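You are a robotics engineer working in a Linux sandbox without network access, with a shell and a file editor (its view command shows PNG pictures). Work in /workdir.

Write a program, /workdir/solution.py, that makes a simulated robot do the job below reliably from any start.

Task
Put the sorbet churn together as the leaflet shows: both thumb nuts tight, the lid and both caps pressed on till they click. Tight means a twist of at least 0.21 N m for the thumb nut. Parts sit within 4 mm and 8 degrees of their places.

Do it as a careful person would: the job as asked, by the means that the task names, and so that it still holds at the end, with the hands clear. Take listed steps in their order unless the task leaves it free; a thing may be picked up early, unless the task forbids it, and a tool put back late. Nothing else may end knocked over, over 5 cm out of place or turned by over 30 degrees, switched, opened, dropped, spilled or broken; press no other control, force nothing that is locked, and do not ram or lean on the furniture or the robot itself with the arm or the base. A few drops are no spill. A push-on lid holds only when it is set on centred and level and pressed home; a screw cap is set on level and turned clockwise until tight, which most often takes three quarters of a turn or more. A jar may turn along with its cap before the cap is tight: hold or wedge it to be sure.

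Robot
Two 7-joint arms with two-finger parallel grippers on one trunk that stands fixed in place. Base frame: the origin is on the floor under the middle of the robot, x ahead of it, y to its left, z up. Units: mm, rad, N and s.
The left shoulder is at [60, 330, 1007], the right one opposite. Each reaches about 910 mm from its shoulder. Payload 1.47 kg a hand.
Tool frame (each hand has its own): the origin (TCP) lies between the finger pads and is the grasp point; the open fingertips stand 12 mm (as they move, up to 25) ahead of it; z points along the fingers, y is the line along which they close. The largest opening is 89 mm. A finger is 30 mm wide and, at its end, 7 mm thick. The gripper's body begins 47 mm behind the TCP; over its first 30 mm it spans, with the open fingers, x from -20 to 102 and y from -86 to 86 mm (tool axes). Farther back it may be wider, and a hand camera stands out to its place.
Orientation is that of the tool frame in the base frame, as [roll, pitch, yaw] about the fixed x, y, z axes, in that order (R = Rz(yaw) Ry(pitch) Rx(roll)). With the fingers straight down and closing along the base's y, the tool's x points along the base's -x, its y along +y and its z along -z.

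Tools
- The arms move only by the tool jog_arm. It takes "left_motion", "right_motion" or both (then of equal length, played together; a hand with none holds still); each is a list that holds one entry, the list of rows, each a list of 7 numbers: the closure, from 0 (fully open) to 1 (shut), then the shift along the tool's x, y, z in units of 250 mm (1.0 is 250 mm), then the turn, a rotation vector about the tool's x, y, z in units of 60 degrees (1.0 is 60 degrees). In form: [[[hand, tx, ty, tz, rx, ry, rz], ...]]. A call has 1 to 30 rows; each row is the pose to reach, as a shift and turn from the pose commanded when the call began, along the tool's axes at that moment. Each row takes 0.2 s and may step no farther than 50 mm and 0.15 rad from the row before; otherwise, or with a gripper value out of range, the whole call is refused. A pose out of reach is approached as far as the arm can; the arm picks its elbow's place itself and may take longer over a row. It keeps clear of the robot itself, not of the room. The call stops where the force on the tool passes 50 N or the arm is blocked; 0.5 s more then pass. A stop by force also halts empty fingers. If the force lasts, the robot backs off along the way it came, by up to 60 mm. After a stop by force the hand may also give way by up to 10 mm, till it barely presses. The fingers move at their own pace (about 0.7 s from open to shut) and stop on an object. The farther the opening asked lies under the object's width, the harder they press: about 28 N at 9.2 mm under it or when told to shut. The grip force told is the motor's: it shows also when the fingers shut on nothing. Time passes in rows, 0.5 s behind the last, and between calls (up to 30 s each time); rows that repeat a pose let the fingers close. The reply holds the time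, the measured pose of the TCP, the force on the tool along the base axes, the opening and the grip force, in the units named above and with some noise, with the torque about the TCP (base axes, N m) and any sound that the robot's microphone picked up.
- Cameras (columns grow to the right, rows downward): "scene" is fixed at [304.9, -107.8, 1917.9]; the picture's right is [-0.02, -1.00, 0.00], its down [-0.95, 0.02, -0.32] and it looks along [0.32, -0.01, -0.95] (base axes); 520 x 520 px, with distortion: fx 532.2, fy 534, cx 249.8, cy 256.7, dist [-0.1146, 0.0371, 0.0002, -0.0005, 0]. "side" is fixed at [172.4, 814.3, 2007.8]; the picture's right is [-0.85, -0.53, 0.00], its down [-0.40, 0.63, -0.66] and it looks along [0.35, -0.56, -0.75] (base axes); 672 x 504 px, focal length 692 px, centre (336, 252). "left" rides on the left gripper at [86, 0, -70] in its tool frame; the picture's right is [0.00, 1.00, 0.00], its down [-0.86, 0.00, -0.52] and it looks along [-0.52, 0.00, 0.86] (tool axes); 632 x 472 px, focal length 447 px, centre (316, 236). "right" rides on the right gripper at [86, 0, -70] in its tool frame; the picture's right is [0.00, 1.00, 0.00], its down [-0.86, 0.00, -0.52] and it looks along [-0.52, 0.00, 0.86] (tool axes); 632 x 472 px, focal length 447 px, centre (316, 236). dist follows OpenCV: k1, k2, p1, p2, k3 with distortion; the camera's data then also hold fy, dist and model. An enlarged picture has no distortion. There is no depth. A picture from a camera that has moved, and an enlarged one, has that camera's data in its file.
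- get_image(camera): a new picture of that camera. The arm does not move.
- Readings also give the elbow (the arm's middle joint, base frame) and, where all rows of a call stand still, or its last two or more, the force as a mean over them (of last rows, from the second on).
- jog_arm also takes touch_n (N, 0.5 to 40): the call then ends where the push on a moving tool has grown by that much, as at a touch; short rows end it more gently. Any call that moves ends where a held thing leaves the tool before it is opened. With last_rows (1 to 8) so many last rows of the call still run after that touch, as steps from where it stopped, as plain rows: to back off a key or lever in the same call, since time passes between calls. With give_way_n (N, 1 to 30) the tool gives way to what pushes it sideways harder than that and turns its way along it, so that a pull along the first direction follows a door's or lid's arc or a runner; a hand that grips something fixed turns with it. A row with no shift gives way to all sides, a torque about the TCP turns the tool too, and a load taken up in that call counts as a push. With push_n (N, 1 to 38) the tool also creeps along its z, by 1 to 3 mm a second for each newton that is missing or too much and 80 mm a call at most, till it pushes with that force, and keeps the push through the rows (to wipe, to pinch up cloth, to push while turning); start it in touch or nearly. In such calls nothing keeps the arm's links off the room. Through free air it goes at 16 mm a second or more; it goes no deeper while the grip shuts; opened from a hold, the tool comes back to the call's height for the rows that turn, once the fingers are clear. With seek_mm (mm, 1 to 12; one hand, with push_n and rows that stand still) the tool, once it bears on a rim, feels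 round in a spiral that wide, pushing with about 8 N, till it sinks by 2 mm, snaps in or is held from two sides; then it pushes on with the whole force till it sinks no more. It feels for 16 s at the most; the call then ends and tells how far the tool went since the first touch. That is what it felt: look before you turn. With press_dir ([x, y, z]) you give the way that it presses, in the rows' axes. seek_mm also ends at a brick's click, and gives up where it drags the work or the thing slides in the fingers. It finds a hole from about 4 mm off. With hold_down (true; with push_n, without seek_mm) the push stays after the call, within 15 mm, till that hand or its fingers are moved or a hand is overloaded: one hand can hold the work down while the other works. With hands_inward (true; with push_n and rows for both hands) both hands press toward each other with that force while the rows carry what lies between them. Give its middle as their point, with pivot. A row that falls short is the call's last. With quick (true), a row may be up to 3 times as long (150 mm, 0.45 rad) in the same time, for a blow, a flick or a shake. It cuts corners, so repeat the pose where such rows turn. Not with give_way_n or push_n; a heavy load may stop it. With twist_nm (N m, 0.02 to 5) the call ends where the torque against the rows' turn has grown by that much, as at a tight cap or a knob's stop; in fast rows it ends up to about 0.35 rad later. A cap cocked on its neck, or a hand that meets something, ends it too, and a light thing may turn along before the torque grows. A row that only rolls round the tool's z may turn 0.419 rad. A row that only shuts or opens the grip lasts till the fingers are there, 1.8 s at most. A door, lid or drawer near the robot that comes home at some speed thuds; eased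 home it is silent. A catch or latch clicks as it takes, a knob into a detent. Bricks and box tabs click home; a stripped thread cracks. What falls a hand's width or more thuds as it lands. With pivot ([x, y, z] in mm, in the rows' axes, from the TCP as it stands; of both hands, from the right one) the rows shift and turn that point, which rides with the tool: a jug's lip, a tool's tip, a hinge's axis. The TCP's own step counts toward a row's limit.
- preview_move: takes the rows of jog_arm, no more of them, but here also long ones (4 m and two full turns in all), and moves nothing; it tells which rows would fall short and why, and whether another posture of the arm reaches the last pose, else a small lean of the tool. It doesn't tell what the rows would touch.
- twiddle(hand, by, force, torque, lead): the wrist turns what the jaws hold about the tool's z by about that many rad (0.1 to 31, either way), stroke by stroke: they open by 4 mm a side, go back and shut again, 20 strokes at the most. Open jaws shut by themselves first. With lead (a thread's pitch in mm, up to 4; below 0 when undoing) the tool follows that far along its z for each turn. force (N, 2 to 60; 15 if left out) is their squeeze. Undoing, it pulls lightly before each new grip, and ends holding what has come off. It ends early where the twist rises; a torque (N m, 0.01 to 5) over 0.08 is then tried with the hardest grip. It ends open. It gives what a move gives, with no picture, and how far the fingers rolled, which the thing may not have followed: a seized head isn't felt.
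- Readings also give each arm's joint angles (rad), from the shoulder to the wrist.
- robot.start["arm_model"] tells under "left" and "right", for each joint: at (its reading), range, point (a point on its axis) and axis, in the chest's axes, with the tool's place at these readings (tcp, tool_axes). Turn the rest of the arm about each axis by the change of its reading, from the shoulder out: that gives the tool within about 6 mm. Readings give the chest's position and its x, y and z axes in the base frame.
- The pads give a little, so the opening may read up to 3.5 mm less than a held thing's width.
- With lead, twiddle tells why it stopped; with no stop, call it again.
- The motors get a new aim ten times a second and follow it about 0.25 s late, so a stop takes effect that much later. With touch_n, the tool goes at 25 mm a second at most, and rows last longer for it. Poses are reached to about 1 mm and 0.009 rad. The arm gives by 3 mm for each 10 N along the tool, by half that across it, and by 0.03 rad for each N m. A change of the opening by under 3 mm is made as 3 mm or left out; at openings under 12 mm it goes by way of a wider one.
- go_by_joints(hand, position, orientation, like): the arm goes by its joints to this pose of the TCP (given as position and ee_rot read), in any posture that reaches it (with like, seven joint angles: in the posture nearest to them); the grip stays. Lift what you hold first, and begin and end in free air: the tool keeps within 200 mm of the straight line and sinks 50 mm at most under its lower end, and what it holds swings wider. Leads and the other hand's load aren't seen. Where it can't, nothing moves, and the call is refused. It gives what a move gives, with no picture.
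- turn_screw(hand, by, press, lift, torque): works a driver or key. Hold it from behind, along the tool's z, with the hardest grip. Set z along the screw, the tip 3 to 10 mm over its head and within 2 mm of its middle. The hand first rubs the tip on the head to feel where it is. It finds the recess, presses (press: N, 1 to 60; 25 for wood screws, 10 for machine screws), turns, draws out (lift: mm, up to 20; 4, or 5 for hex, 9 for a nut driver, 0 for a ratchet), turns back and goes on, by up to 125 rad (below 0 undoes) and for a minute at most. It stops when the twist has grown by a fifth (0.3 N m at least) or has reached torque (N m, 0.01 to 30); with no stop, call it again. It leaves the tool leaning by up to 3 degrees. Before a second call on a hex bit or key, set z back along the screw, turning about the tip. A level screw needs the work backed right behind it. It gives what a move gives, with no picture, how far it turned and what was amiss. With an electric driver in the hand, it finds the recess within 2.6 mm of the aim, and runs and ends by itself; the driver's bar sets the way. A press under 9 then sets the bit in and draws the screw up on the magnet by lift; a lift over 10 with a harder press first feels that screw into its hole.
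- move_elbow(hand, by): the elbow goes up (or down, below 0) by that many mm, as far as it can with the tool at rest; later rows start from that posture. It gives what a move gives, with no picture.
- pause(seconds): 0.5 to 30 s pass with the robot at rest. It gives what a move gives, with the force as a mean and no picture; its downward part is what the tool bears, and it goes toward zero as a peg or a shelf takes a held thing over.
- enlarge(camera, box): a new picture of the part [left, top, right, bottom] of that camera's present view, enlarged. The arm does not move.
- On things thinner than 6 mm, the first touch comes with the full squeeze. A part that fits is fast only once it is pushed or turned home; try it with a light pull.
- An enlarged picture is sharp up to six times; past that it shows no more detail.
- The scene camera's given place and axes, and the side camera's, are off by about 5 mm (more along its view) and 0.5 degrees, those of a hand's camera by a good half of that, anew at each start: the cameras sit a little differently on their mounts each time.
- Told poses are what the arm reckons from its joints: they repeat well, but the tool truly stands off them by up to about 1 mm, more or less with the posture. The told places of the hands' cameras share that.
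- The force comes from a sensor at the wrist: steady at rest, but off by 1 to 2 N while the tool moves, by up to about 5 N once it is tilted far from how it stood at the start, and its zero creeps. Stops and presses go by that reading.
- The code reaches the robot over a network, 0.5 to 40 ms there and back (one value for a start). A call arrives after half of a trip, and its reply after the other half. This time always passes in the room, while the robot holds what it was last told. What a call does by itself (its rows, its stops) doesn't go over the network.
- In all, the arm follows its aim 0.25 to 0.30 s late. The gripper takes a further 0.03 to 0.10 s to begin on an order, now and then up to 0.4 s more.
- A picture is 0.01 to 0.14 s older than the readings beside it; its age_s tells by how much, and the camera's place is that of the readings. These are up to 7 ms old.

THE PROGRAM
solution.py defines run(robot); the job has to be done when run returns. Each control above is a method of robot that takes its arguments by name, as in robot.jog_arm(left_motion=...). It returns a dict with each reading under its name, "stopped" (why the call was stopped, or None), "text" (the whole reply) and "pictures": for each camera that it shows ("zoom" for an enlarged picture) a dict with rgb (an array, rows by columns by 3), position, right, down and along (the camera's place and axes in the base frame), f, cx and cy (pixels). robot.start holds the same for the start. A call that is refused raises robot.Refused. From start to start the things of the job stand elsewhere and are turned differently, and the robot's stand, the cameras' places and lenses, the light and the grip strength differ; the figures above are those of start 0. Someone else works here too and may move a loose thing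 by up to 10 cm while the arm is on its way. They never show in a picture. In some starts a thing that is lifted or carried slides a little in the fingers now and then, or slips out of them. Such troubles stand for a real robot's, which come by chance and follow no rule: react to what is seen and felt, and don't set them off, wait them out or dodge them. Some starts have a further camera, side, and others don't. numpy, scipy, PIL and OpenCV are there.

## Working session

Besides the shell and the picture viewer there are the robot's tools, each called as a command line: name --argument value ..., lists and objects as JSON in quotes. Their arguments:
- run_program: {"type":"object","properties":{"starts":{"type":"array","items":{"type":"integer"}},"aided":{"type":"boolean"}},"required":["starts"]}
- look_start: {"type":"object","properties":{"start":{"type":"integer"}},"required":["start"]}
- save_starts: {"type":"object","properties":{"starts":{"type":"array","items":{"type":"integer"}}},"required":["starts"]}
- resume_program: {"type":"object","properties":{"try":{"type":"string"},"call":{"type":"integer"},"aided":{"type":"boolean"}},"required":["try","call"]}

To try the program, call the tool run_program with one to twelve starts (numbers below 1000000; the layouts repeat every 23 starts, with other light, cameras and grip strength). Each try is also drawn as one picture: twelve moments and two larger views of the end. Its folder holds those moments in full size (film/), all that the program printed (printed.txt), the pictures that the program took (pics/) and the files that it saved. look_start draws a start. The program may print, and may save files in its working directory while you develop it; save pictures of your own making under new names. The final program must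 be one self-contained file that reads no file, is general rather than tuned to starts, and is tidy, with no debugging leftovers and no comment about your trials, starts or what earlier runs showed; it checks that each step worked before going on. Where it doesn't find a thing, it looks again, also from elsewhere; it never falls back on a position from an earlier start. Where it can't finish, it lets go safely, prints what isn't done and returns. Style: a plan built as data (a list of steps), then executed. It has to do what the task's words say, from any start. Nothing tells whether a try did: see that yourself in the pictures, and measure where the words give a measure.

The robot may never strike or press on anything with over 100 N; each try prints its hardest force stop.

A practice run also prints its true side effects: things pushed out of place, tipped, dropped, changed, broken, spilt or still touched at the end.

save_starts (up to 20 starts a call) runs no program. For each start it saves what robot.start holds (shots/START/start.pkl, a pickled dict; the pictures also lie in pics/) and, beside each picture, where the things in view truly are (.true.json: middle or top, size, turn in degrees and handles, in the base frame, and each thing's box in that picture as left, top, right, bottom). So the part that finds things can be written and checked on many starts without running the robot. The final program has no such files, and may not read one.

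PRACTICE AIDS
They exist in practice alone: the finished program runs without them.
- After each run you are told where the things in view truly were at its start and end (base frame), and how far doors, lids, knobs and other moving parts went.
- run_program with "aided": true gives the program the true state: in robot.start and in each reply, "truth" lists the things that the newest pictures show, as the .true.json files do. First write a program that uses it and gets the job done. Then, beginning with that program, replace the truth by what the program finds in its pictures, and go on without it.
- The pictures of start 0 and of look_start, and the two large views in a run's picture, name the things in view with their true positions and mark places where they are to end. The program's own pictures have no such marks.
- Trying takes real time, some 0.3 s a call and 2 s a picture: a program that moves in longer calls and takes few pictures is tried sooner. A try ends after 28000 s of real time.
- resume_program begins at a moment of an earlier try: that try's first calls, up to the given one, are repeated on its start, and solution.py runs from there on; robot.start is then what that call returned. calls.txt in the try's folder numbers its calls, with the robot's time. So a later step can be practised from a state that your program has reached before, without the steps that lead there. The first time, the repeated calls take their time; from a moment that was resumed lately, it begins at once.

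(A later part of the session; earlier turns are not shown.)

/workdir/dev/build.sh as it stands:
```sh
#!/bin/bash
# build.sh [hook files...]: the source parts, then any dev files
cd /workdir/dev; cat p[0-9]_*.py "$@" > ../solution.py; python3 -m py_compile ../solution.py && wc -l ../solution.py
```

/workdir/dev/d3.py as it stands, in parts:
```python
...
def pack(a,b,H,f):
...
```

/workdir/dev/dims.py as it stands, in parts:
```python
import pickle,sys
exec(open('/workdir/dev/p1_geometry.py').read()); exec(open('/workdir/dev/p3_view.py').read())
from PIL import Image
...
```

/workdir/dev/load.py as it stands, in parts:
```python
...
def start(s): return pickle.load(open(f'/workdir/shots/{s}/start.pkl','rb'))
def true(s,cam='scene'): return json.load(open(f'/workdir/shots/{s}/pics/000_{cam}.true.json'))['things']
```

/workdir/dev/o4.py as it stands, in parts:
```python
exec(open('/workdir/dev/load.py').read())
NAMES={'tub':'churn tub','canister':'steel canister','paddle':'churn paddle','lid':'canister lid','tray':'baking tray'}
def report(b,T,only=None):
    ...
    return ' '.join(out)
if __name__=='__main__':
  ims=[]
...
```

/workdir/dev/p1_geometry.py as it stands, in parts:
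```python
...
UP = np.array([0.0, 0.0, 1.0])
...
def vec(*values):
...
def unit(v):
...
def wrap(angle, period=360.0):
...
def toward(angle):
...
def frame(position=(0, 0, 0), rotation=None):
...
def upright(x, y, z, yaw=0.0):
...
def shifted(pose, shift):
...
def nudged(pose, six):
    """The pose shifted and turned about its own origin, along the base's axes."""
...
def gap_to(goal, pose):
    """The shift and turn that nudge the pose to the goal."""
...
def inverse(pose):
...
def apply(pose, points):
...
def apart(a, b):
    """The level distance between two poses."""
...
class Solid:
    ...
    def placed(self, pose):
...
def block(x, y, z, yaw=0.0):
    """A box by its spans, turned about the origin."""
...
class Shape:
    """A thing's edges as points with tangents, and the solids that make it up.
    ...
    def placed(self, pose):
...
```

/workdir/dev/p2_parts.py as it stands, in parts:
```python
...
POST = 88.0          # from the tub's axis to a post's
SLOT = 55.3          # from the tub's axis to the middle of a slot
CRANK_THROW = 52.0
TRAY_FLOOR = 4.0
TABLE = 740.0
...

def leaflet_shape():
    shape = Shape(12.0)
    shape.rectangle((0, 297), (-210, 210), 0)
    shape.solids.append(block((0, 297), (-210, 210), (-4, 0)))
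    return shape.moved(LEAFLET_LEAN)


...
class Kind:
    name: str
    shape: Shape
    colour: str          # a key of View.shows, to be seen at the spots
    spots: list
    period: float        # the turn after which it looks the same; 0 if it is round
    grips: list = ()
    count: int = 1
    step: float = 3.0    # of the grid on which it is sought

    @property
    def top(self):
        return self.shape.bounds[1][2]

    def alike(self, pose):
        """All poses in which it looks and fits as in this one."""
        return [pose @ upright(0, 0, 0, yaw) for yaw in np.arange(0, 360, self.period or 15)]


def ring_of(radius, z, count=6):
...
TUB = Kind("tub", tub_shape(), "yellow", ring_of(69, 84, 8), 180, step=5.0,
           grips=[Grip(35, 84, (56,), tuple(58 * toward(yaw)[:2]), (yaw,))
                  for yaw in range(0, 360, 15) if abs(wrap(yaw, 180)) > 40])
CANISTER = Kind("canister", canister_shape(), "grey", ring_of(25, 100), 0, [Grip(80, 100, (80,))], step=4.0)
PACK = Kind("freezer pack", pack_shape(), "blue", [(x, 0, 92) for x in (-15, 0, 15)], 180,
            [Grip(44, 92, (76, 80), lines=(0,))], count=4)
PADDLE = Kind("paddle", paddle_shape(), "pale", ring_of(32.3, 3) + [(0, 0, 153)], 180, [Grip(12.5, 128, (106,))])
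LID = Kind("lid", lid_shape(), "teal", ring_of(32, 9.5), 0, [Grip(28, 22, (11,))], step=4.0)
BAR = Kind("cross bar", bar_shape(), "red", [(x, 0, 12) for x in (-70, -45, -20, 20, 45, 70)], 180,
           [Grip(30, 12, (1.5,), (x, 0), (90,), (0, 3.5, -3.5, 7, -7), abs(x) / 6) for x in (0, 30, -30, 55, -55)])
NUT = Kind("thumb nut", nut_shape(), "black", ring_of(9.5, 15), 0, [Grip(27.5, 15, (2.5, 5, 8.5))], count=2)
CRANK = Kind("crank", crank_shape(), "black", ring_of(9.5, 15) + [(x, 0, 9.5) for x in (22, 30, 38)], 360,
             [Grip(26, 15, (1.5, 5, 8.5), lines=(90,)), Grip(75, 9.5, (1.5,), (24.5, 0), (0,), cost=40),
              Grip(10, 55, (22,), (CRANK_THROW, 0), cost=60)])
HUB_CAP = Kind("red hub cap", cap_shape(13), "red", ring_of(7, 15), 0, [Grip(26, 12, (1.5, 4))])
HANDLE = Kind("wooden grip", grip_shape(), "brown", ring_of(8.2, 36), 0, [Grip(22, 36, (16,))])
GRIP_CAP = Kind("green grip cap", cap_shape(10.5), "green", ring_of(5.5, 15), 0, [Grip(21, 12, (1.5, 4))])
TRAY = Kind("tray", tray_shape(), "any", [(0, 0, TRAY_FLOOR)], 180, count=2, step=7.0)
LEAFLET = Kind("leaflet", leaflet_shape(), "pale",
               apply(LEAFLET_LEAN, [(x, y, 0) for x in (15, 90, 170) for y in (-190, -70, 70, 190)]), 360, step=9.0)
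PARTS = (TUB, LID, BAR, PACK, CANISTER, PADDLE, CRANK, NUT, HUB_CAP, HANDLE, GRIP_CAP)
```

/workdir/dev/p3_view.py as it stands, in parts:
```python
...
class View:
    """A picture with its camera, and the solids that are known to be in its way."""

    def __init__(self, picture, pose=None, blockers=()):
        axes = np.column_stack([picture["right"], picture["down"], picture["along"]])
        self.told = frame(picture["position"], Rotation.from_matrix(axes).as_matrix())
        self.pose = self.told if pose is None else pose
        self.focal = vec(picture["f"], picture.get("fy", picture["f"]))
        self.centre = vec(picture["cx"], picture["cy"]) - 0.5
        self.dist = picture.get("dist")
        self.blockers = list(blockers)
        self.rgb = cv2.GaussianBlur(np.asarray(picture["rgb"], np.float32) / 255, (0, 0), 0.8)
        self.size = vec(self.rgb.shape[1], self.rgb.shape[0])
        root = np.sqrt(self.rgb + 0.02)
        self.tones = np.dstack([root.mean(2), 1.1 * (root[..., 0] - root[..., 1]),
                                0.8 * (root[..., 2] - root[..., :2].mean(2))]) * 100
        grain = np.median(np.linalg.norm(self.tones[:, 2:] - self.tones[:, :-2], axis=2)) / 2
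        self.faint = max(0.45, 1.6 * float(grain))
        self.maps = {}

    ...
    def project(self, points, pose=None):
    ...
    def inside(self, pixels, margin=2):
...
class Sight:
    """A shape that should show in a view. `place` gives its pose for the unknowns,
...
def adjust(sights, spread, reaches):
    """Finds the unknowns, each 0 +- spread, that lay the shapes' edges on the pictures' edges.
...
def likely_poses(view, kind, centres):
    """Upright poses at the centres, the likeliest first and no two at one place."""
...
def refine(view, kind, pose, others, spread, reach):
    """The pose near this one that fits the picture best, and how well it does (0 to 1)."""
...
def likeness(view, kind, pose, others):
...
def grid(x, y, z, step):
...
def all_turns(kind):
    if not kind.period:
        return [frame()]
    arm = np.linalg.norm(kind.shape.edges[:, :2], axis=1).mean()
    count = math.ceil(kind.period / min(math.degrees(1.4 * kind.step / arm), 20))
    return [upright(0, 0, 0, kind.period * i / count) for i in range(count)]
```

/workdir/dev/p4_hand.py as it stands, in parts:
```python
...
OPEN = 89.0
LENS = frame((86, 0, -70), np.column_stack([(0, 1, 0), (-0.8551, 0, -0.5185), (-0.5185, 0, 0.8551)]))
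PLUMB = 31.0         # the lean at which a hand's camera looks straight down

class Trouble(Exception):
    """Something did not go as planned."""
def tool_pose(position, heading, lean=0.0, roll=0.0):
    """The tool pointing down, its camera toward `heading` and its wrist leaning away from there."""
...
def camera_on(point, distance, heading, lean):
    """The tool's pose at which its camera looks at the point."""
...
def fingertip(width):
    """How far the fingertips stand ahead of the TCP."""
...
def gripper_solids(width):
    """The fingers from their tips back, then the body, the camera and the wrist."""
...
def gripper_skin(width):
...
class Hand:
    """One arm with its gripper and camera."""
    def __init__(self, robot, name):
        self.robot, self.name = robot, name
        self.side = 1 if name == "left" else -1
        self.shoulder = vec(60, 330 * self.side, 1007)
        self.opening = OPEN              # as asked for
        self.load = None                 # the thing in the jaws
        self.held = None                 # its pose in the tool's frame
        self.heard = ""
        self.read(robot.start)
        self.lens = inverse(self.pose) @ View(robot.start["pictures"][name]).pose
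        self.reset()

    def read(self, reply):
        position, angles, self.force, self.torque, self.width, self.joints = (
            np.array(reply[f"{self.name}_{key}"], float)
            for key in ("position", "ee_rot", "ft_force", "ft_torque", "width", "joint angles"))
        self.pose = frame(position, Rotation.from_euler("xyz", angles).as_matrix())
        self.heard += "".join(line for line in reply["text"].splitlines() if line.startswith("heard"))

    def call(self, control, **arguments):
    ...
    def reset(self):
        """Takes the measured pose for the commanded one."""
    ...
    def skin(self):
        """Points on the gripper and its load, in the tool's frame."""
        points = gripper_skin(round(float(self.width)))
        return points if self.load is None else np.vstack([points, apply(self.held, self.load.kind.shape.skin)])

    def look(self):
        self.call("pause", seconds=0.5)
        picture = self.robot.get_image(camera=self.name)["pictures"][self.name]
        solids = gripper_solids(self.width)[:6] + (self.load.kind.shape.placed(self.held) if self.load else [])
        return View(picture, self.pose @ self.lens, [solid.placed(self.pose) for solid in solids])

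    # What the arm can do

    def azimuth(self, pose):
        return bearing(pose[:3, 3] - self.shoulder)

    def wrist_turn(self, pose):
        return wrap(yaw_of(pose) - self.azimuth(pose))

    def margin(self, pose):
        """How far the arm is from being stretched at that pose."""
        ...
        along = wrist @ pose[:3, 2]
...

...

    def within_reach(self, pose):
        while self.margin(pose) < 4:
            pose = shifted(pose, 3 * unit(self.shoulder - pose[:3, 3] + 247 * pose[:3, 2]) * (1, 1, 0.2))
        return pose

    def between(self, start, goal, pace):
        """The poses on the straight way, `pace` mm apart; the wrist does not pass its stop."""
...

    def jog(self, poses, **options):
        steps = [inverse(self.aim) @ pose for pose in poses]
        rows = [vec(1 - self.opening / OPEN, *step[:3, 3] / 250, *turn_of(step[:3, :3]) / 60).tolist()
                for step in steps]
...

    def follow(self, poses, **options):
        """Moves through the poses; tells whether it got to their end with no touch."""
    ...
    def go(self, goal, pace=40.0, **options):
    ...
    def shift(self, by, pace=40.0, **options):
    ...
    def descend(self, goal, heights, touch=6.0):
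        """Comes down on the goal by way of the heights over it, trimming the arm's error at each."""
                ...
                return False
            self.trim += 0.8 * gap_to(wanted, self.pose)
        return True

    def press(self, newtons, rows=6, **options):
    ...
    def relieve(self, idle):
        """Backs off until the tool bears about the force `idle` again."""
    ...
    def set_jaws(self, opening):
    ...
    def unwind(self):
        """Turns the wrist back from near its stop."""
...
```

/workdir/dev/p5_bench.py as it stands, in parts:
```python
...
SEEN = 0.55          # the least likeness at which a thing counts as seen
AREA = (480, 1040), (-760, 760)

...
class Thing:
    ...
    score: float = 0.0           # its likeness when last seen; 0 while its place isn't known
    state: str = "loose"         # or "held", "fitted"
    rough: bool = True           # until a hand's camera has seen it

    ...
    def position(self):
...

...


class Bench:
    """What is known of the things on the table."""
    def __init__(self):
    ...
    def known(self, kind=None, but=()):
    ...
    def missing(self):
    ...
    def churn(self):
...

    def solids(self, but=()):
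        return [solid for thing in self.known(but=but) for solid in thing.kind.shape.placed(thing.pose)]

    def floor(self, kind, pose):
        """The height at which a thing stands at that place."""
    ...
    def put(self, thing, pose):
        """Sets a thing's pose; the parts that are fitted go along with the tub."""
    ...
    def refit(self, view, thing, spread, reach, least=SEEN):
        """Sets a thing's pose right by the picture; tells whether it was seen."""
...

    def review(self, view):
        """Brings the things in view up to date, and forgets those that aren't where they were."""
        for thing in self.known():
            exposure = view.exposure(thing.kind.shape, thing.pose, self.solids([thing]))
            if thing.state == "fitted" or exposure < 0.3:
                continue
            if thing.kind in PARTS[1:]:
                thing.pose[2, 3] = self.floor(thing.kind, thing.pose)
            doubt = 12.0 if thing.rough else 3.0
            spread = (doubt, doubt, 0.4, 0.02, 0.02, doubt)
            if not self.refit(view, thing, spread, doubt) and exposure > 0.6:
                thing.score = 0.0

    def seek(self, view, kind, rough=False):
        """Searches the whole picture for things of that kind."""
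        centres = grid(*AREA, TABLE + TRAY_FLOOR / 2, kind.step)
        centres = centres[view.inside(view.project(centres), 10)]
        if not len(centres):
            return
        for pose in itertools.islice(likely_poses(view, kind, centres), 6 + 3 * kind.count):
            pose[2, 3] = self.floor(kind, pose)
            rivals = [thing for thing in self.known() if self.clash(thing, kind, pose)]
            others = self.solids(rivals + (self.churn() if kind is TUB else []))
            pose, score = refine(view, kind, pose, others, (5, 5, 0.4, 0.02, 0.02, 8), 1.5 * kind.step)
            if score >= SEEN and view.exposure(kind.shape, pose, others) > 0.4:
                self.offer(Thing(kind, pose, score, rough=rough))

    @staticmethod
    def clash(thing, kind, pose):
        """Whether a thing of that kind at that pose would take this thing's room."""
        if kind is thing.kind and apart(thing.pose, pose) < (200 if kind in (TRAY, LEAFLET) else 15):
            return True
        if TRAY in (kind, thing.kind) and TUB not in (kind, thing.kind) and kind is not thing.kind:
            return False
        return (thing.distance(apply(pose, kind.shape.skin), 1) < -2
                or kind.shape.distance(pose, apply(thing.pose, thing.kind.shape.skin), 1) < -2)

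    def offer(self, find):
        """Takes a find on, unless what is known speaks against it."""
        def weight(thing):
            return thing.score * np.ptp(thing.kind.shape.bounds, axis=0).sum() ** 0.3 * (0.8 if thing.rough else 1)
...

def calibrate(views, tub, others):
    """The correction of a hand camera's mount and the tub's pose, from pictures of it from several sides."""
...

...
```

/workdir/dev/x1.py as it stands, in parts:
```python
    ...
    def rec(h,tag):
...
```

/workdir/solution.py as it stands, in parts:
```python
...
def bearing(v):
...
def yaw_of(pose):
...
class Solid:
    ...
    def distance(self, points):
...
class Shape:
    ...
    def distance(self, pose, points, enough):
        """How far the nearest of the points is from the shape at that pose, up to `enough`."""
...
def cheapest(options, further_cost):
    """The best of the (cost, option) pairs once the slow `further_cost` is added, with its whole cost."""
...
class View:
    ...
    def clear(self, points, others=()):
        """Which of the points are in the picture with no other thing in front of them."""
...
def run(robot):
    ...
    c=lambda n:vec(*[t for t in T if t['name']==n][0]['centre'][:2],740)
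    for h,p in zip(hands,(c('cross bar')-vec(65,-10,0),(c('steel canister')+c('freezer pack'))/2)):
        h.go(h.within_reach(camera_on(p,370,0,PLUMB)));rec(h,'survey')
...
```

View /tmp/a.png

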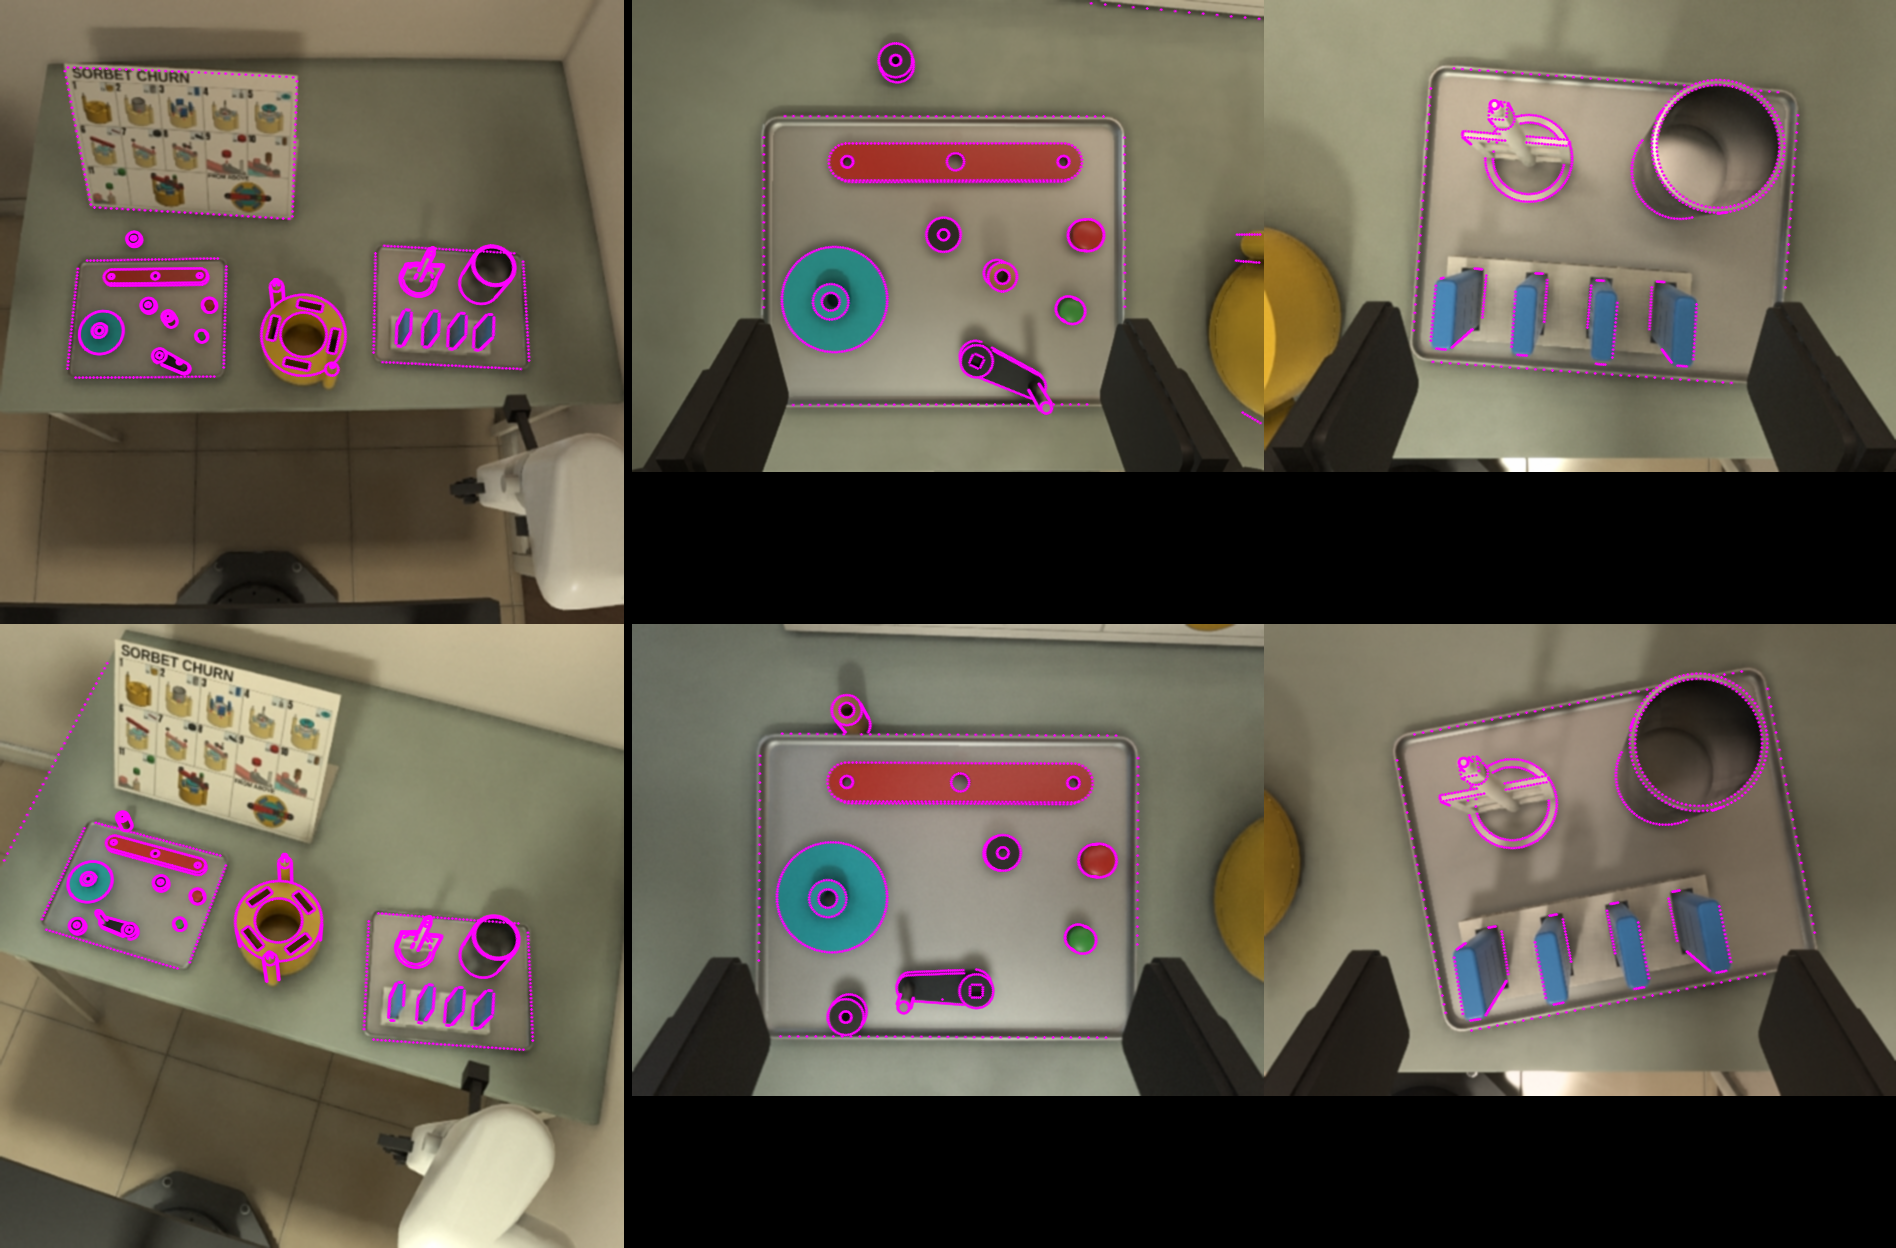

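```bash
cd /workdir/dev; python3 - <<'E'
s=open('p2_parts.py').read()
s=s.replace('''def leaflet_shape():''','''def rack_shape():
    shape = Shape(3.0)
    shape.solids.append(block((-33, 33), (-28, 28), (0, 22)))
    return shape


def leaflet_shape():''')
s=s.replace('''    step: float = 3.0    # of the grid on which it is sought
''','''    step: float = 3.0    # of the grid on which it is sought
    facing: float = 180  # how far it may be turned from the base's x
''')
s=s.replace('''for y in (-190, -70, 70, 190)]), 360, step=9.0)''','''for y in (-190, -70, 70, 190)]), 360,
               step=10.0, facing=40)
RACK = Kind("rack", rack_shape(), "pale", [], 180)''')
open('p2_parts.py','w').write(s)
s=open('p3_view.py').read()
s=s.replace("    return [upright(0, 0, 0, kind.period * i / count) for i in range(count)]","    return [upright(0, 0, 0, yaw) for yaw in np.arange(count) * kind.period / count if abs(wrap(yaw)) <= kind.facing]")
open('p3_view.py','w').write(s)

s=open('p4_hand.py').read()
s=s.replace('''        self.read(robot.start)
        self.lens = inverse(self.pose) @ View(robot.start["pictures"][name]).pose
''','''        self.lens = None                 # the camera's pose in the tool's frame
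        self.read(robot.start)
''')
a=s.index("    def look(self):");b=s.index("    # What the arm can do")
s=s[:a]+'''    def look(self):
        self.call("pause", seconds=0.5)
        view = View(self.robot.get_image(camera=self.name)["pictures"][self.name],
                    [solid.placed(self.pose) for solid in gripper_solids(self.width)[:6]])
        if self.lens is None:
            self.lens = inverse(self.pose) @ view.pose
        view.pose = self.pose @ self.lens
        return view

'''+s[b:]
a=s.index("    def margin(self");b=s.index("    def within_reach")
s=s[:a]+'''    def wrist(self, pose):
        """From the shoulder to the wrist."""
        flange = pose[:3, 3] - 247 * pose[:3, 2] - self.shoulder
        return flange - 76 * unit(flange - (flange @ pose[:3, 2]) * pose[:3, 2])

    def margin(self, pose):
        """How far the arm is from being stretched at that pose."""
        return UPPER_ARM + FOREARM - np.linalg.norm(self.wrist(pose))

    def bend(self, pose):
        """The angle of the wrist with the elbow up; near 0 the wrist flips over."""
        wrist = self.wrist(pose)
        length = np.linalg.norm(wrist)
        corner = math.acos(min(1.0, (length ** 2 + FOREARM ** 2 - UPPER_ARM ** 2) / (2 * length * FOREARM)))
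        outward = pose[:3, 2] @ unit(wrist * (1, 1, 0))
        return 77 - math.degrees(corner - math.asin(wrist[2] / length) + math.atan2(outward, -pose[2, 2]))

    def strain(self, pose):
        """A cost for awkward poses; endless for those out of reach."""
        margin, turn, bend = self.margin(pose), abs(self.wrist_turn(pose)), self.bend(pose)
        if margin < 5 or turn > 140 or bend < 17:
            return math.inf
        return max(0.0, 45 - margin) ** 2 / 50 + turn / 40 + max(0.0, turn - 100) / 2 + max(0.0, 27 - bend)

'''+s[b:]
s=s.replace('''            pose = shifted(pose, 3 * unit(self.shoulder - pose[:3, 3] + 247 * pose[:3, 2]) * (1, 1, 0.2))''','''            pose = shifted(pose, -3 * unit(self.wrist(pose)) * (1, 1, 0.1))''')
s=s.replace('''PLUMB = 31.0 ''','''UPPER_ARM, FOREARM = 298.0, 351.0
REST_JOINTS = [-0.06, -0.67, -0.07, 2.29, -0.05, 1.51, -0.12]
PLUMB = 31.0 ''')
s=s.replace('''        position, angles, self.force, self.torque, self.width, self.joints = (
            np.array(reply[f"{self.name}_{key}"], float)
            for key in ("position", "ee_rot", "ft_force", "ft_torque", "width", "joint angles"))
''','''        position, angles, self.force, self.torque, self.joints, self.elbow = (
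            vec(*reply[f"{self.name}_{key}"])
            for key in ("position", "ee_rot", "ft_force", "ft_torque", "joint angles", "elbow"))
        self.width = reply[f"{self.name}_width"]
''').replace("round(float(self.width))","round(self.width)")
s=s.replace("self.trim += 0.8 * gap_to(wanted, self.pose)","self.trim += 0.5 * gap_to(wanted, self.pose)")
s=s.replace('''        self.reset()

    def read(''','''        self.reset()
        self.resting = False

    def read(''')
s=s.replace('''    def jog(self, poses, **options):
''','''    def jog(self, poses, **options):
        self.resting = False
''')
s+='''
    def raise_elbow(self):
        aside = (self.elbow - self.shoulder) @ np.cross(UP, unit(self.wrist(self.pose) * (1, 1, 0)))
        if abs(aside) > 60:
            self.call("move_elbow", hand=self.name, by=200)

    def rest(self):
        """Goes by the joints to a plain posture beside the trunk."""
        self.call("go_by_joints", hand=self.name, position=[340.0, 380.0 * self.side, 1080.0],
                  orientation=[math.pi, 0.0, 0.0], like=REST_JOINTS)
        self.reset()
        self.resting = True
'''
open('p4_hand.py','w').write(s)

s=open('p3_view.py').read()
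s=s.replace("def __init__(self, picture, pose=None, blockers=()):","def __init__(self, picture, blockers=()):")
s=s.replace('''        self.told = frame(picture["position"], Rotation.from_matrix(axes).as_matrix())
        self.pose = self.told if pose is None else pose
''','''        self.pose = frame(picture["position"], Rotation.from_matrix(axes).as_matrix())
''')
open('p3_view.py','w').write(s)

s=open('p5_bench.py').read()
s=s.replace('''    state: str = "loose"         # or "held", "fitted"''','''    state: str = "loose"         # or "held", "fitted", "fixed"''')
s=s.replace('''    def solids(self, but=()):
        return [solid for thing in self.known(but=but) for solid in thing.kind.shape.placed(thing.pose)]
''','''    def fitted(self, kind):
        return next(thing for thing in self.churn() if thing.kind is kind)

    def solids(self, but=()):
        return [solid for thing in self.things if thing.score and thing not in but
                for solid in thing.kind.shape.placed(thing.pose)]
''')
a=s.index("    def review(self");b=s.index("    @staticmethod")
s=s[:a]+'''    def review(self, view):
        """Brings the loose things in view up to date, and forgets those that aren't where they were."""
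        for thing in self.known():
            kind, others = thing.kind, self.solids([thing])
            exposure = view.exposure(kind.shape, thing.pose, others)
            if thing.state != "loose" or exposure < (0.15 if thing is self.tub else 0.35):
                continue
            if kind in PARTS[1:]:
                thing.pose = shifted(thing.pose, (self.floor(kind, thing.pose) - thing.position[2]) * UP)
            if not thing.rough and self.refit(view, thing, STANDING, 3.0, SURE):
                continue
            if exposure < 0.55 and thing is not self.tub:
                continue
            x, y = thing.position[:2]
            finds = [refine(view, kind, thing.pose, others, STANDING, 3.0)]
            finds += self.search(view, kind, grid((x - 18, x + 18), (y - 18, y + 18), thing.position[2], kind.step),
                                 4, lambda pose: others)
            pose, score = max(finds, key=lambda find: find[1])
            if score >= SEEN:
                self.put(thing, pose)
                thing.score, thing.rough = score, False
            elif exposure > 0.3:
                thing.score = 0.0

    def search(self, view, kind, centres, count, others_at):
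        """The likeliest poses of that kind at the centres, each with its likeness."""
        finds = []
        for pose in itertools.islice(likely_poses(view, kind, centres), count):
            pose[2, 3] = self.floor(kind, pose)
            others = others_at(pose)
            pose, score = refine(view, kind, pose, others, (5, 5, 0.4, 0.02, 0.02, 8), 1.5 * kind.step)
            if view.exposure(kind.shape, pose) > 0.55:
                finds.append((pose, score))
        return finds

    def seek(self, view, kind, rough=False):
        """Searches the whole picture for things of that kind."""
        def others_at(pose):
            rivals = [thing for thing in self.known() if self.clash(thing, kind, pose)]
            if kind is not TUB:
                return self.solids(rivals)
            return self.solids(rivals + self.churn()) + [
                solid for part in self.churn()[1:]
                for solid in part.kind.shape.placed(pose @ inverse(self.tub.pose) @ part.pose)]

        centres = grid(*AREA, TABLE + TRAY_FLOOR / 2, kind.step)
        centres = centres[view.inside(view.project(centres), 10)]
        for pose, score in self.search(view, kind, centres, 6 + 3 * kind.count, others_at) if len(centres) else ():
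            if score >= SEEN:
                self.offer(Thing(kind, pose, score, rough=rough))

    def outline(self):
        """The outline of the part of the table that is known to bear things."""
        points = [apply(thing.pose, thing.kind.shape.skin) for thing in self.known() if thing.kind is not LEAFLET]
        return cv2.convexHull(np.vstack(points)[:, :2].astype(np.float32))

'''+s[b:]
s=s.replace('''        if TRAY in (kind, thing.kind) and''','''        if thing.kind is RACK or TRAY in (kind, thing.kind) and''')
s=s.replace('''AREA = (480''','''SURE = 0.7           # the likeness at which no better place is sought for it
STANDING = (3, 3, 0.4, 0.02, 0.02, 3)       # how far the pose of a thing on the table may be off
AREA = (480''')
a=s.index("def calibrate")
s=s[:a]+'''def calibrate(views, tub):
    """From pictures of the tub from several sides: the correction of a hand camera's mount,
    the tub's pose, and how well these fit."""
    def camera(number, told):
        return lambda x: shifted(told @ nudged(frame(), x[:6]), x[12 + 3 * number:15 + 3 * number])

    sights = [Sight(view, TUB.shape, lambda x: nudged(tub, x[6:12]), camera=camera(number, view.pose))
              for number, view in enumerate(views)]
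    spread = [2.5, 2.5, 6, 0.4, 0.4, 0.4] + [10, 10, 0.3, 0.02, 0.02, 4] + [0.4] * 3 * len(views)
    x = adjust(sights, spread, np.geomspace(18, 0.8, 14))
    pose = nudged(tub, x[6:12])
    return nudged(frame(), x[:6]), pose, np.mean([likeness(view, TUB, pose, ()) for view in views])
'''
open('p5_bench.py','w').write(s)
E
cat > o3.py <<'E'
exec(open('/workdir/dev/load.py').read())
rng=np.random.default_rng(0)
def tp(t): return upright(*t['centre'][:2],t['foot_top_z'][0],t['yaw'])
class Rb: start=start(0)
for s in (0,2,7,15,11):
    R=pickle.load(open(f'/workdir/runs/016_start{s}/rec.pkl','rb'))
    tub=tp([t for t in R[0]['truth'] if t['name']=='churn tub'][0])
    for hand in('left','right'):
        rs=[r for r in R[1:] if r['hand']==hand and r['tag']=='tub'];H=Hand(Rb,hand);out=[]
        if s==7: print([(round(H.bend(r['pose'])),round(math.degrees(r['q'][5]))) for r in rs])
        rs=[r for r in rs if r['q'][5]>.3]
        for k in range(6):
            vs=[View(r['pic'],[b.placed(r['pose']) for b in gripper_solids(r['w'])[:6]]) for r in rs]
            for v,r in zip(vs,rs): v.pose=r['pose']@LENS
            m,t,q=calibrate(vs,nudged(tub,vec(*14*toward(60*k)[:2],0,0,0,rng.normal()*2)));out.append(f'{q:.2f}/{apart(t,tub):.1f}')
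        print(s,hand,len(vs),*out)
E
python3 o3.py
```

```text
0 left 3 0.96/0.8 0.96/0.9 0.96/0.8 0.96/0.8 0.43/10.7 0.16/10.4
0 right 6 0.95/0.3 0.95/0.3 0.22/7.7 0.24/7.7 0.95/0.3 0.95/0.3
2 left 3 0.25/12.4 0.95/0.5 0.95/0.5 0.95/0.5 0.44/10.9 0.19/7.2
2 right 6 0.95/0.3 0.95/0.3 0.95/0.3 0.95/0.3 0.95/0.3 0.95/0.3
[(35, 36), (72, 72), (-10, -9), (72, 73)]
7 left 3 0.23/8.0 0.96/0.3 0.96/0.3 0.96/0.3 0.96/0.2 0.19/11.1
[(30, 30), (59, 61), (88, 87), (-13, -8), (60, 70), (88, 96), (83, 91)]
7 right 6 0.96/0.8 0.96/0.8 0.96/0.8 0.96/0.8 0.96/0.7 0.96/0.7
15 left 3 0.97/0.3 0.97/0.4 0.97/0.4 0.40/3.4 0.97/0.3 0.23/6.9
15 right 3 0.30/3.8 0.98/0.7 0.98/0.7 0.36/2.6 0.98/0.7 0.21/11.5
11 left 3 0.95/0.7 0.95/0.7 0.42/9.8 0.42/11.1 0.17/12.4 0.95/0.6
11 right 3 0.19/10.0 0.94/1.0 0.94/1.0 0.94/1.0 0.18/11.9 0.21/8.9
```

```bash
cd /workdir/dev; cat > p6_plan.py <<'E'


# ------------------------------------------------------------------ grasps

LEANS = {18: 0, 12: 1, 24: 1, 30: 3, 6: 4, 0: 6, 36: 7, -12: 12, 42: 14}      # each with its cost
GAPS = {7.0: 0, 4.5: 2, 3.0: 6}                                               # between a finger and the part
RELEASE_GAP = 4.5


def hold_pose(grip, line, tips, lean, roll):
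    """The tool's pose in the frame of the part."""
    tip, slope = fingertip(grip.width), math.radians(lean)
    back = float(np.clip(tip * math.tan(slope), -9, 9))
    height = tips + (16 - abs(back)) * abs(math.sin(slope)) + (grip.width / 2 + 12) * abs(math.radians(roll))
    return tool_pose((*grip.at, height), line - 90, lean, roll) @ frame((back, 0, -tip))


def crowding(berth):
    return math.inf if berth < 1.2 else max(0.0, 30 / berth - 3)


@dataclass
class Grasp:
    hand: Hand
    thing: Thing
    grip: Grip
    pose: np.ndarray         # the tool's
    held: np.ndarray         # the part's, in the frame of the shut tool
    rise: float              # from there, the fingertips are clear of the part
    opening: float = OPEN


class Planner:
    """Chooses how to take and set down a part so that the arm reaches and the gripper has room."""

    def __init__(self, bench, hands):
        self.bench, self.hands = bench, hands

    def berth(self, pose, width, but=()):
        return self.bench.berth(apply(pose, gripper_skin(round(min(width, OPEN)))), but, 10.0)

    def setting(self, hand, thing, width, held, goals, lift):
        """The best of the goals for a part held like that, and its cost."""
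        def strain(goal):
            tool = goal @ inverse(held)
            return max(hand.strain(tool), hand.strain(shifted(tool, lift * UP)))

        def room(goal):
            return crowding(self.berth(goal @ inverse(held), width + 2 * RELEASE_GAP, [thing]))

        return cheapest([(strain(goal), goal) for goal in goals], room)

    def grasp(self, things, goals, lift, former=None):
        """The best way to take one of the things to one of the goals, or None."""
        kind, options, settings = things[0].kind, [], {}
        for number, (grip, line, tips, lean, roll) in enumerate(self.holds(kind)):
            hold, held = hold_pose(grip, line, tips, lean, roll), inverse(hold_pose(grip, line, tips, lean, 0))
            plain = grip.cost + LEANS[lean] + 3 * abs(roll) + 2 * grip.tips.index(tips)
            rise = max(30.0, kind.top - tips + 15)
            for hand, thing in itertools.product(self.hands, things):
                for alike in kind.alike(thing.pose) if kind is not TUB else [thing.pose]:
                    pose = alike @ hold
                    if hand.margin(pose) > 0:
                        cost = plain + max(hand.strain(pose), hand.strain(shifted(pose, rise * UP)))
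                        if former is not None:
                            cost += 6 * (hand is not former.hand or np.abs(pose - former.pose)[:3, :3].max() > 0.08
                                         or thing is not former.thing)
                        options.append((cost, (number, Grasp(hand, thing, grip, pose, held, rise))))

        def further_cost(option):
            number, grasp = option
            key = number, grasp.hand
            if key not in settings:
                settings[key] = self.setting(grasp.hand, grasp.thing, grasp.grip.width, grasp.held, goals, lift)[1]
            return settings[key] + self.choose_opening(grasp) if settings[key] < math.inf else math.inf

        best, _ = cheapest(options, further_cost)
        return best and best[1]

    @staticmethod
    def holds(kind):
        for grip in kind.grips:
            lines = grip.lines or (range(0, int(kind.period), 15) if kind.period else (0,))
            if kind.period == 360 or kind is TUB:
                lines = {(line + flip) % 360 for line in lines for flip in (0, 180)}
            yield from itertools.product([grip], lines, grip.tips, LEANS, grip.rolls)

    def choose_opening(self, grasp):
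        """Sets how wide the jaws come down; gives the cost of the room that they have."""
        width, thing = grasp.grip.width, grasp.thing
        shut = self.berth(grasp.pose, width, [thing])

        def room(opening):
            if thing.distance(apply(grasp.pose, gripper_skin(round(opening))), 1.0) < 0.5:
                return math.inf
            return crowding(min(shut, self.berth(grasp.pose, opening, [thing])))

        if crowding(shut) == math.inf:
            return math.inf
        grasp.opening, cost = cheapest([(cost, min(width + 2 * gap, OPEN)) for gap, cost in GAPS.items()], room)
        return cost

    def free_spots(self, thing):
        """Poses in which the thing could stand clear of all else."""
        outline, spots = self.bench.outline(), []
        radius = np.abs(thing.kind.shape.bounds)[:, :2].max()
        for point in grid(*AREA, 0, 30):
            inside = cv2.pointPolygonTest(outline, tuple(point[:2]), True)
            if inside > min(radius, 40) and min(hand.strain(tool_pose(point + 800 * UP, hand.azimuth(frame(point))))
                                                for hand in self.hands) < 5:
                for yaw in (0, 90) if thing.kind.period else (0,):
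                    pose = upright(*point[:2], self.bench.floor(thing.kind, frame(point)), yaw)
                    berth = self.bench.berth(apply(pose, thing.kind.shape.skin), [thing], 45.0)
                    if berth > 12:
                        spots.append((apart(pose, thing.pose) / 10 - berth, pose))
        return [alike for _, pose in sorted(spots, key=lambda spot: spot[0])[:6] for alike in thing.kind.alike(pose)]

    def post_strain(self, tub):
        """The cost of each hand working upright over the post on its own side."""
        cost = 0.0
        for hand in self.hands:
            post = post_of(tub, hand) + 200 * UP
            cost += hand.strain(tool_pose(post, hand.azimuth(frame(post))))
        return cost + max(0.0, abs(wrap(yaw_of(tub) - 90, 180)) - 40)

    def tub_spot(self):
        """Where to draw the tub so that both posts are in reach; None if it can stay."""
        tub, outline = self.bench.tub, self.bench.outline()
        if self.post_strain(tub.pose) < 8:
            return None
        x, y = tub.position[:2]
        depth = min(50.0, cv2.pointPolygonTest(outline, (x, y), True))
        options = []
        for point in grid((x - 160, x + 60), (y - 80, y + 80), tub.position[2], 10):
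            if cv2.pointPolygonTest(outline, tuple(point[:2]), True) >= depth:
                for yaw in range(40, 141, 10):
                    spot = upright(*point, yaw)
                    cost = apart(spot, tub.pose) / 25 + abs(wrap(yaw - yaw_of(tub.pose), 180)) / 20
                    options.append((cost + abs(yaw - 90) / 15 + self.post_strain(spot), spot))

        def room(spot):
            berths = [self.bench.berth(apply(pose, TUB.shape.skin), [tub], 40.0) for pose in slide(tub.pose, spot)]
            return crowding(min(berths) / 2) + (40 - berths[-1]) / 8

        spot, _ = cheapest(options, room)
        if spot is None:
            raise Trouble("there is no place for the tub where both posts are in reach")
        return slide(tub.pose, spot)[-1]


def post_of(tub, hand):
    """The foot of the post on that hand's side."""
    return max(apply(tub, [(POST, 0, 0), (-POST, 0, 0)]), key=lambda point: point[1] * hand.side)


def slide(start, goal):
    """The tub's poses on its way across the table, by the least turn."""
    turn = wrap(yaw_of(goal) - yaw_of(start), 180)
    count = max(1, math.ceil(apart(start, goal) / 12), math.ceil(abs(turn) / 5))
    way = vec(*(goal - start)[:3, 3], 0, 0, turn)
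    return [nudged(start, way * (i + 1) / count) for i in range(count)]
E
cat > p7_job.py <<'E'


# --------------------------------------------------------------------- job

CLEAR_HEIGHT = TABLE + 178       # over every loose part
BAR_TOP = 144.0
PITCH = 1.25
TIGHT = 0.29                     # N m, well over the 0.21 asked for


@dataclass
class Fit:
    """How a part goes on: its seat in the frame of the part `on`, and the points, each in the
    frame of the part that guides it there, that its foot passes on the way down."""
    kind: Kind
    on: Kind
    seat: tuple
    gates: list
    yaws: tuple = (0,)
    aside: tuple = (-25, 0)      # where the hand stands, from over the first gate, to see it
    click: bool = False


class Job:
    def __init__(self, robot):
        self.robot = robot
        self.hands = [Hand(robot, "left"), Hand(robot, "right")]
        self.bench = Bench()
        self.planner = Planner(self.bench, self.hands)
        self.calibrated_at = None

    # Moving about

    def room(self, hand, poses):
        skin = hand.skin()
        return min(self.bench.berth(apply(pose, skin)) for pose in poses)

    def travel(self, hand, goal, alone=True):
        """Takes the tool to the goal: up over the things, across, and down with care."""
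        for other in self.hands:
            if alone and other is not hand:
                self.park(other)
        hand.reset()
        goal = hand.within_reach(goal)
        direct = hand.between(hand.pose, goal, 10)
        if apart(hand.pose, goal) > 45 or self.room(hand, direct) < 6:
            for height in np.arange(max(hand.pose[2, 3], goal[2, 3]), 1200, 15):
                top, over = (hand.within_reach(shifted(pose, (height - pose[2, 3]) * UP)) for pose in (hand.pose, goal))
                bridge = [top] + hand.between(top, over, 20)
                if min(self.lowest(hand, top), self.lowest(hand, over)) >= CLEAR_HEIGHT and self.room(hand, bridge) > 15:
                    break
            else:
                raise Trouble("there is no free way for the hand")
            if top[2, 3] > hand.pose[2, 3] + 2:
                hand.go(top, 30)
            hand.raise_elbow()
            hand.go(over)
            hand.reset()
        if self.lowest(hand, goal) >= CLEAR_HEIGHT and self.room(hand, [goal]) > 15:
            hand.go(goal, 25)
        elif not hand.go(goal, 8, touch_n=8):
            raise Trouble("the hand touched something on its way")
        if np.abs(gap_to(goal, hand.pose)).max() > 8:
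            raise Trouble("the arm fell short")

    @staticmethod
    def lowest(hand, pose):
        return apply(pose, hand.skin())[:, 2].min()

    def park(self, hand):
        if not hand.resting:
            hand.reset()
            if self.lowest(hand, hand.pose) < CLEAR_HEIGHT + 90:
                hand.go(hand.within_reach(shifted(hand.pose, (CLEAR_HEIGHT + 90 - self.lowest(hand, hand.pose)) * UP)))
            hand.rest()

    # Looking

    def look(self, hand):
        view = hand.look()
        if hand.load:
            self.find_in_grip(hand, view)
        self.bench.review(view)
        return view

    def find_in_grip(self, hand, view):
        """Sets right where the load sits between the jaws."""
        kind = hand.load.kind

        def fitted(held, spread, reach):
            sight = Sight(view, kind.shape, lambda x: hand.pose @ nudged(frame(), x) @ held)
            held = nudged(frame(), adjust([sight], spread, np.geomspace(reach, 0.5, 5))) @ held
            return likeness(view, kind, hand.pose @ held, ()), held

        score, held = fitted(hand.held, (1, 0.3, 0.4, 0.3, 0.7, 0.7), 2.0)
        if score < SURE:
            down = hand.pose[:3, :3].T @ -UP
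            starts = [nudged(frame(), vec(*slid * down, 0, turn, 0)) @ hand.held
                      for slid in (-4, 0, 4, 8, 12) for turn in (-12, -6, 0, 6, 12)]
            moved = max((fitted(start, (3, 0.3, 3, 0.3, 4, 1), 4.0) for start in starts), key=lambda pair: pair[0])
            if moved[0] > score + 0.12:
                score, held = moved
        hand.held = held
        hand.load.pose = hand.pose @ held

    def look_down(self, point, height=370):
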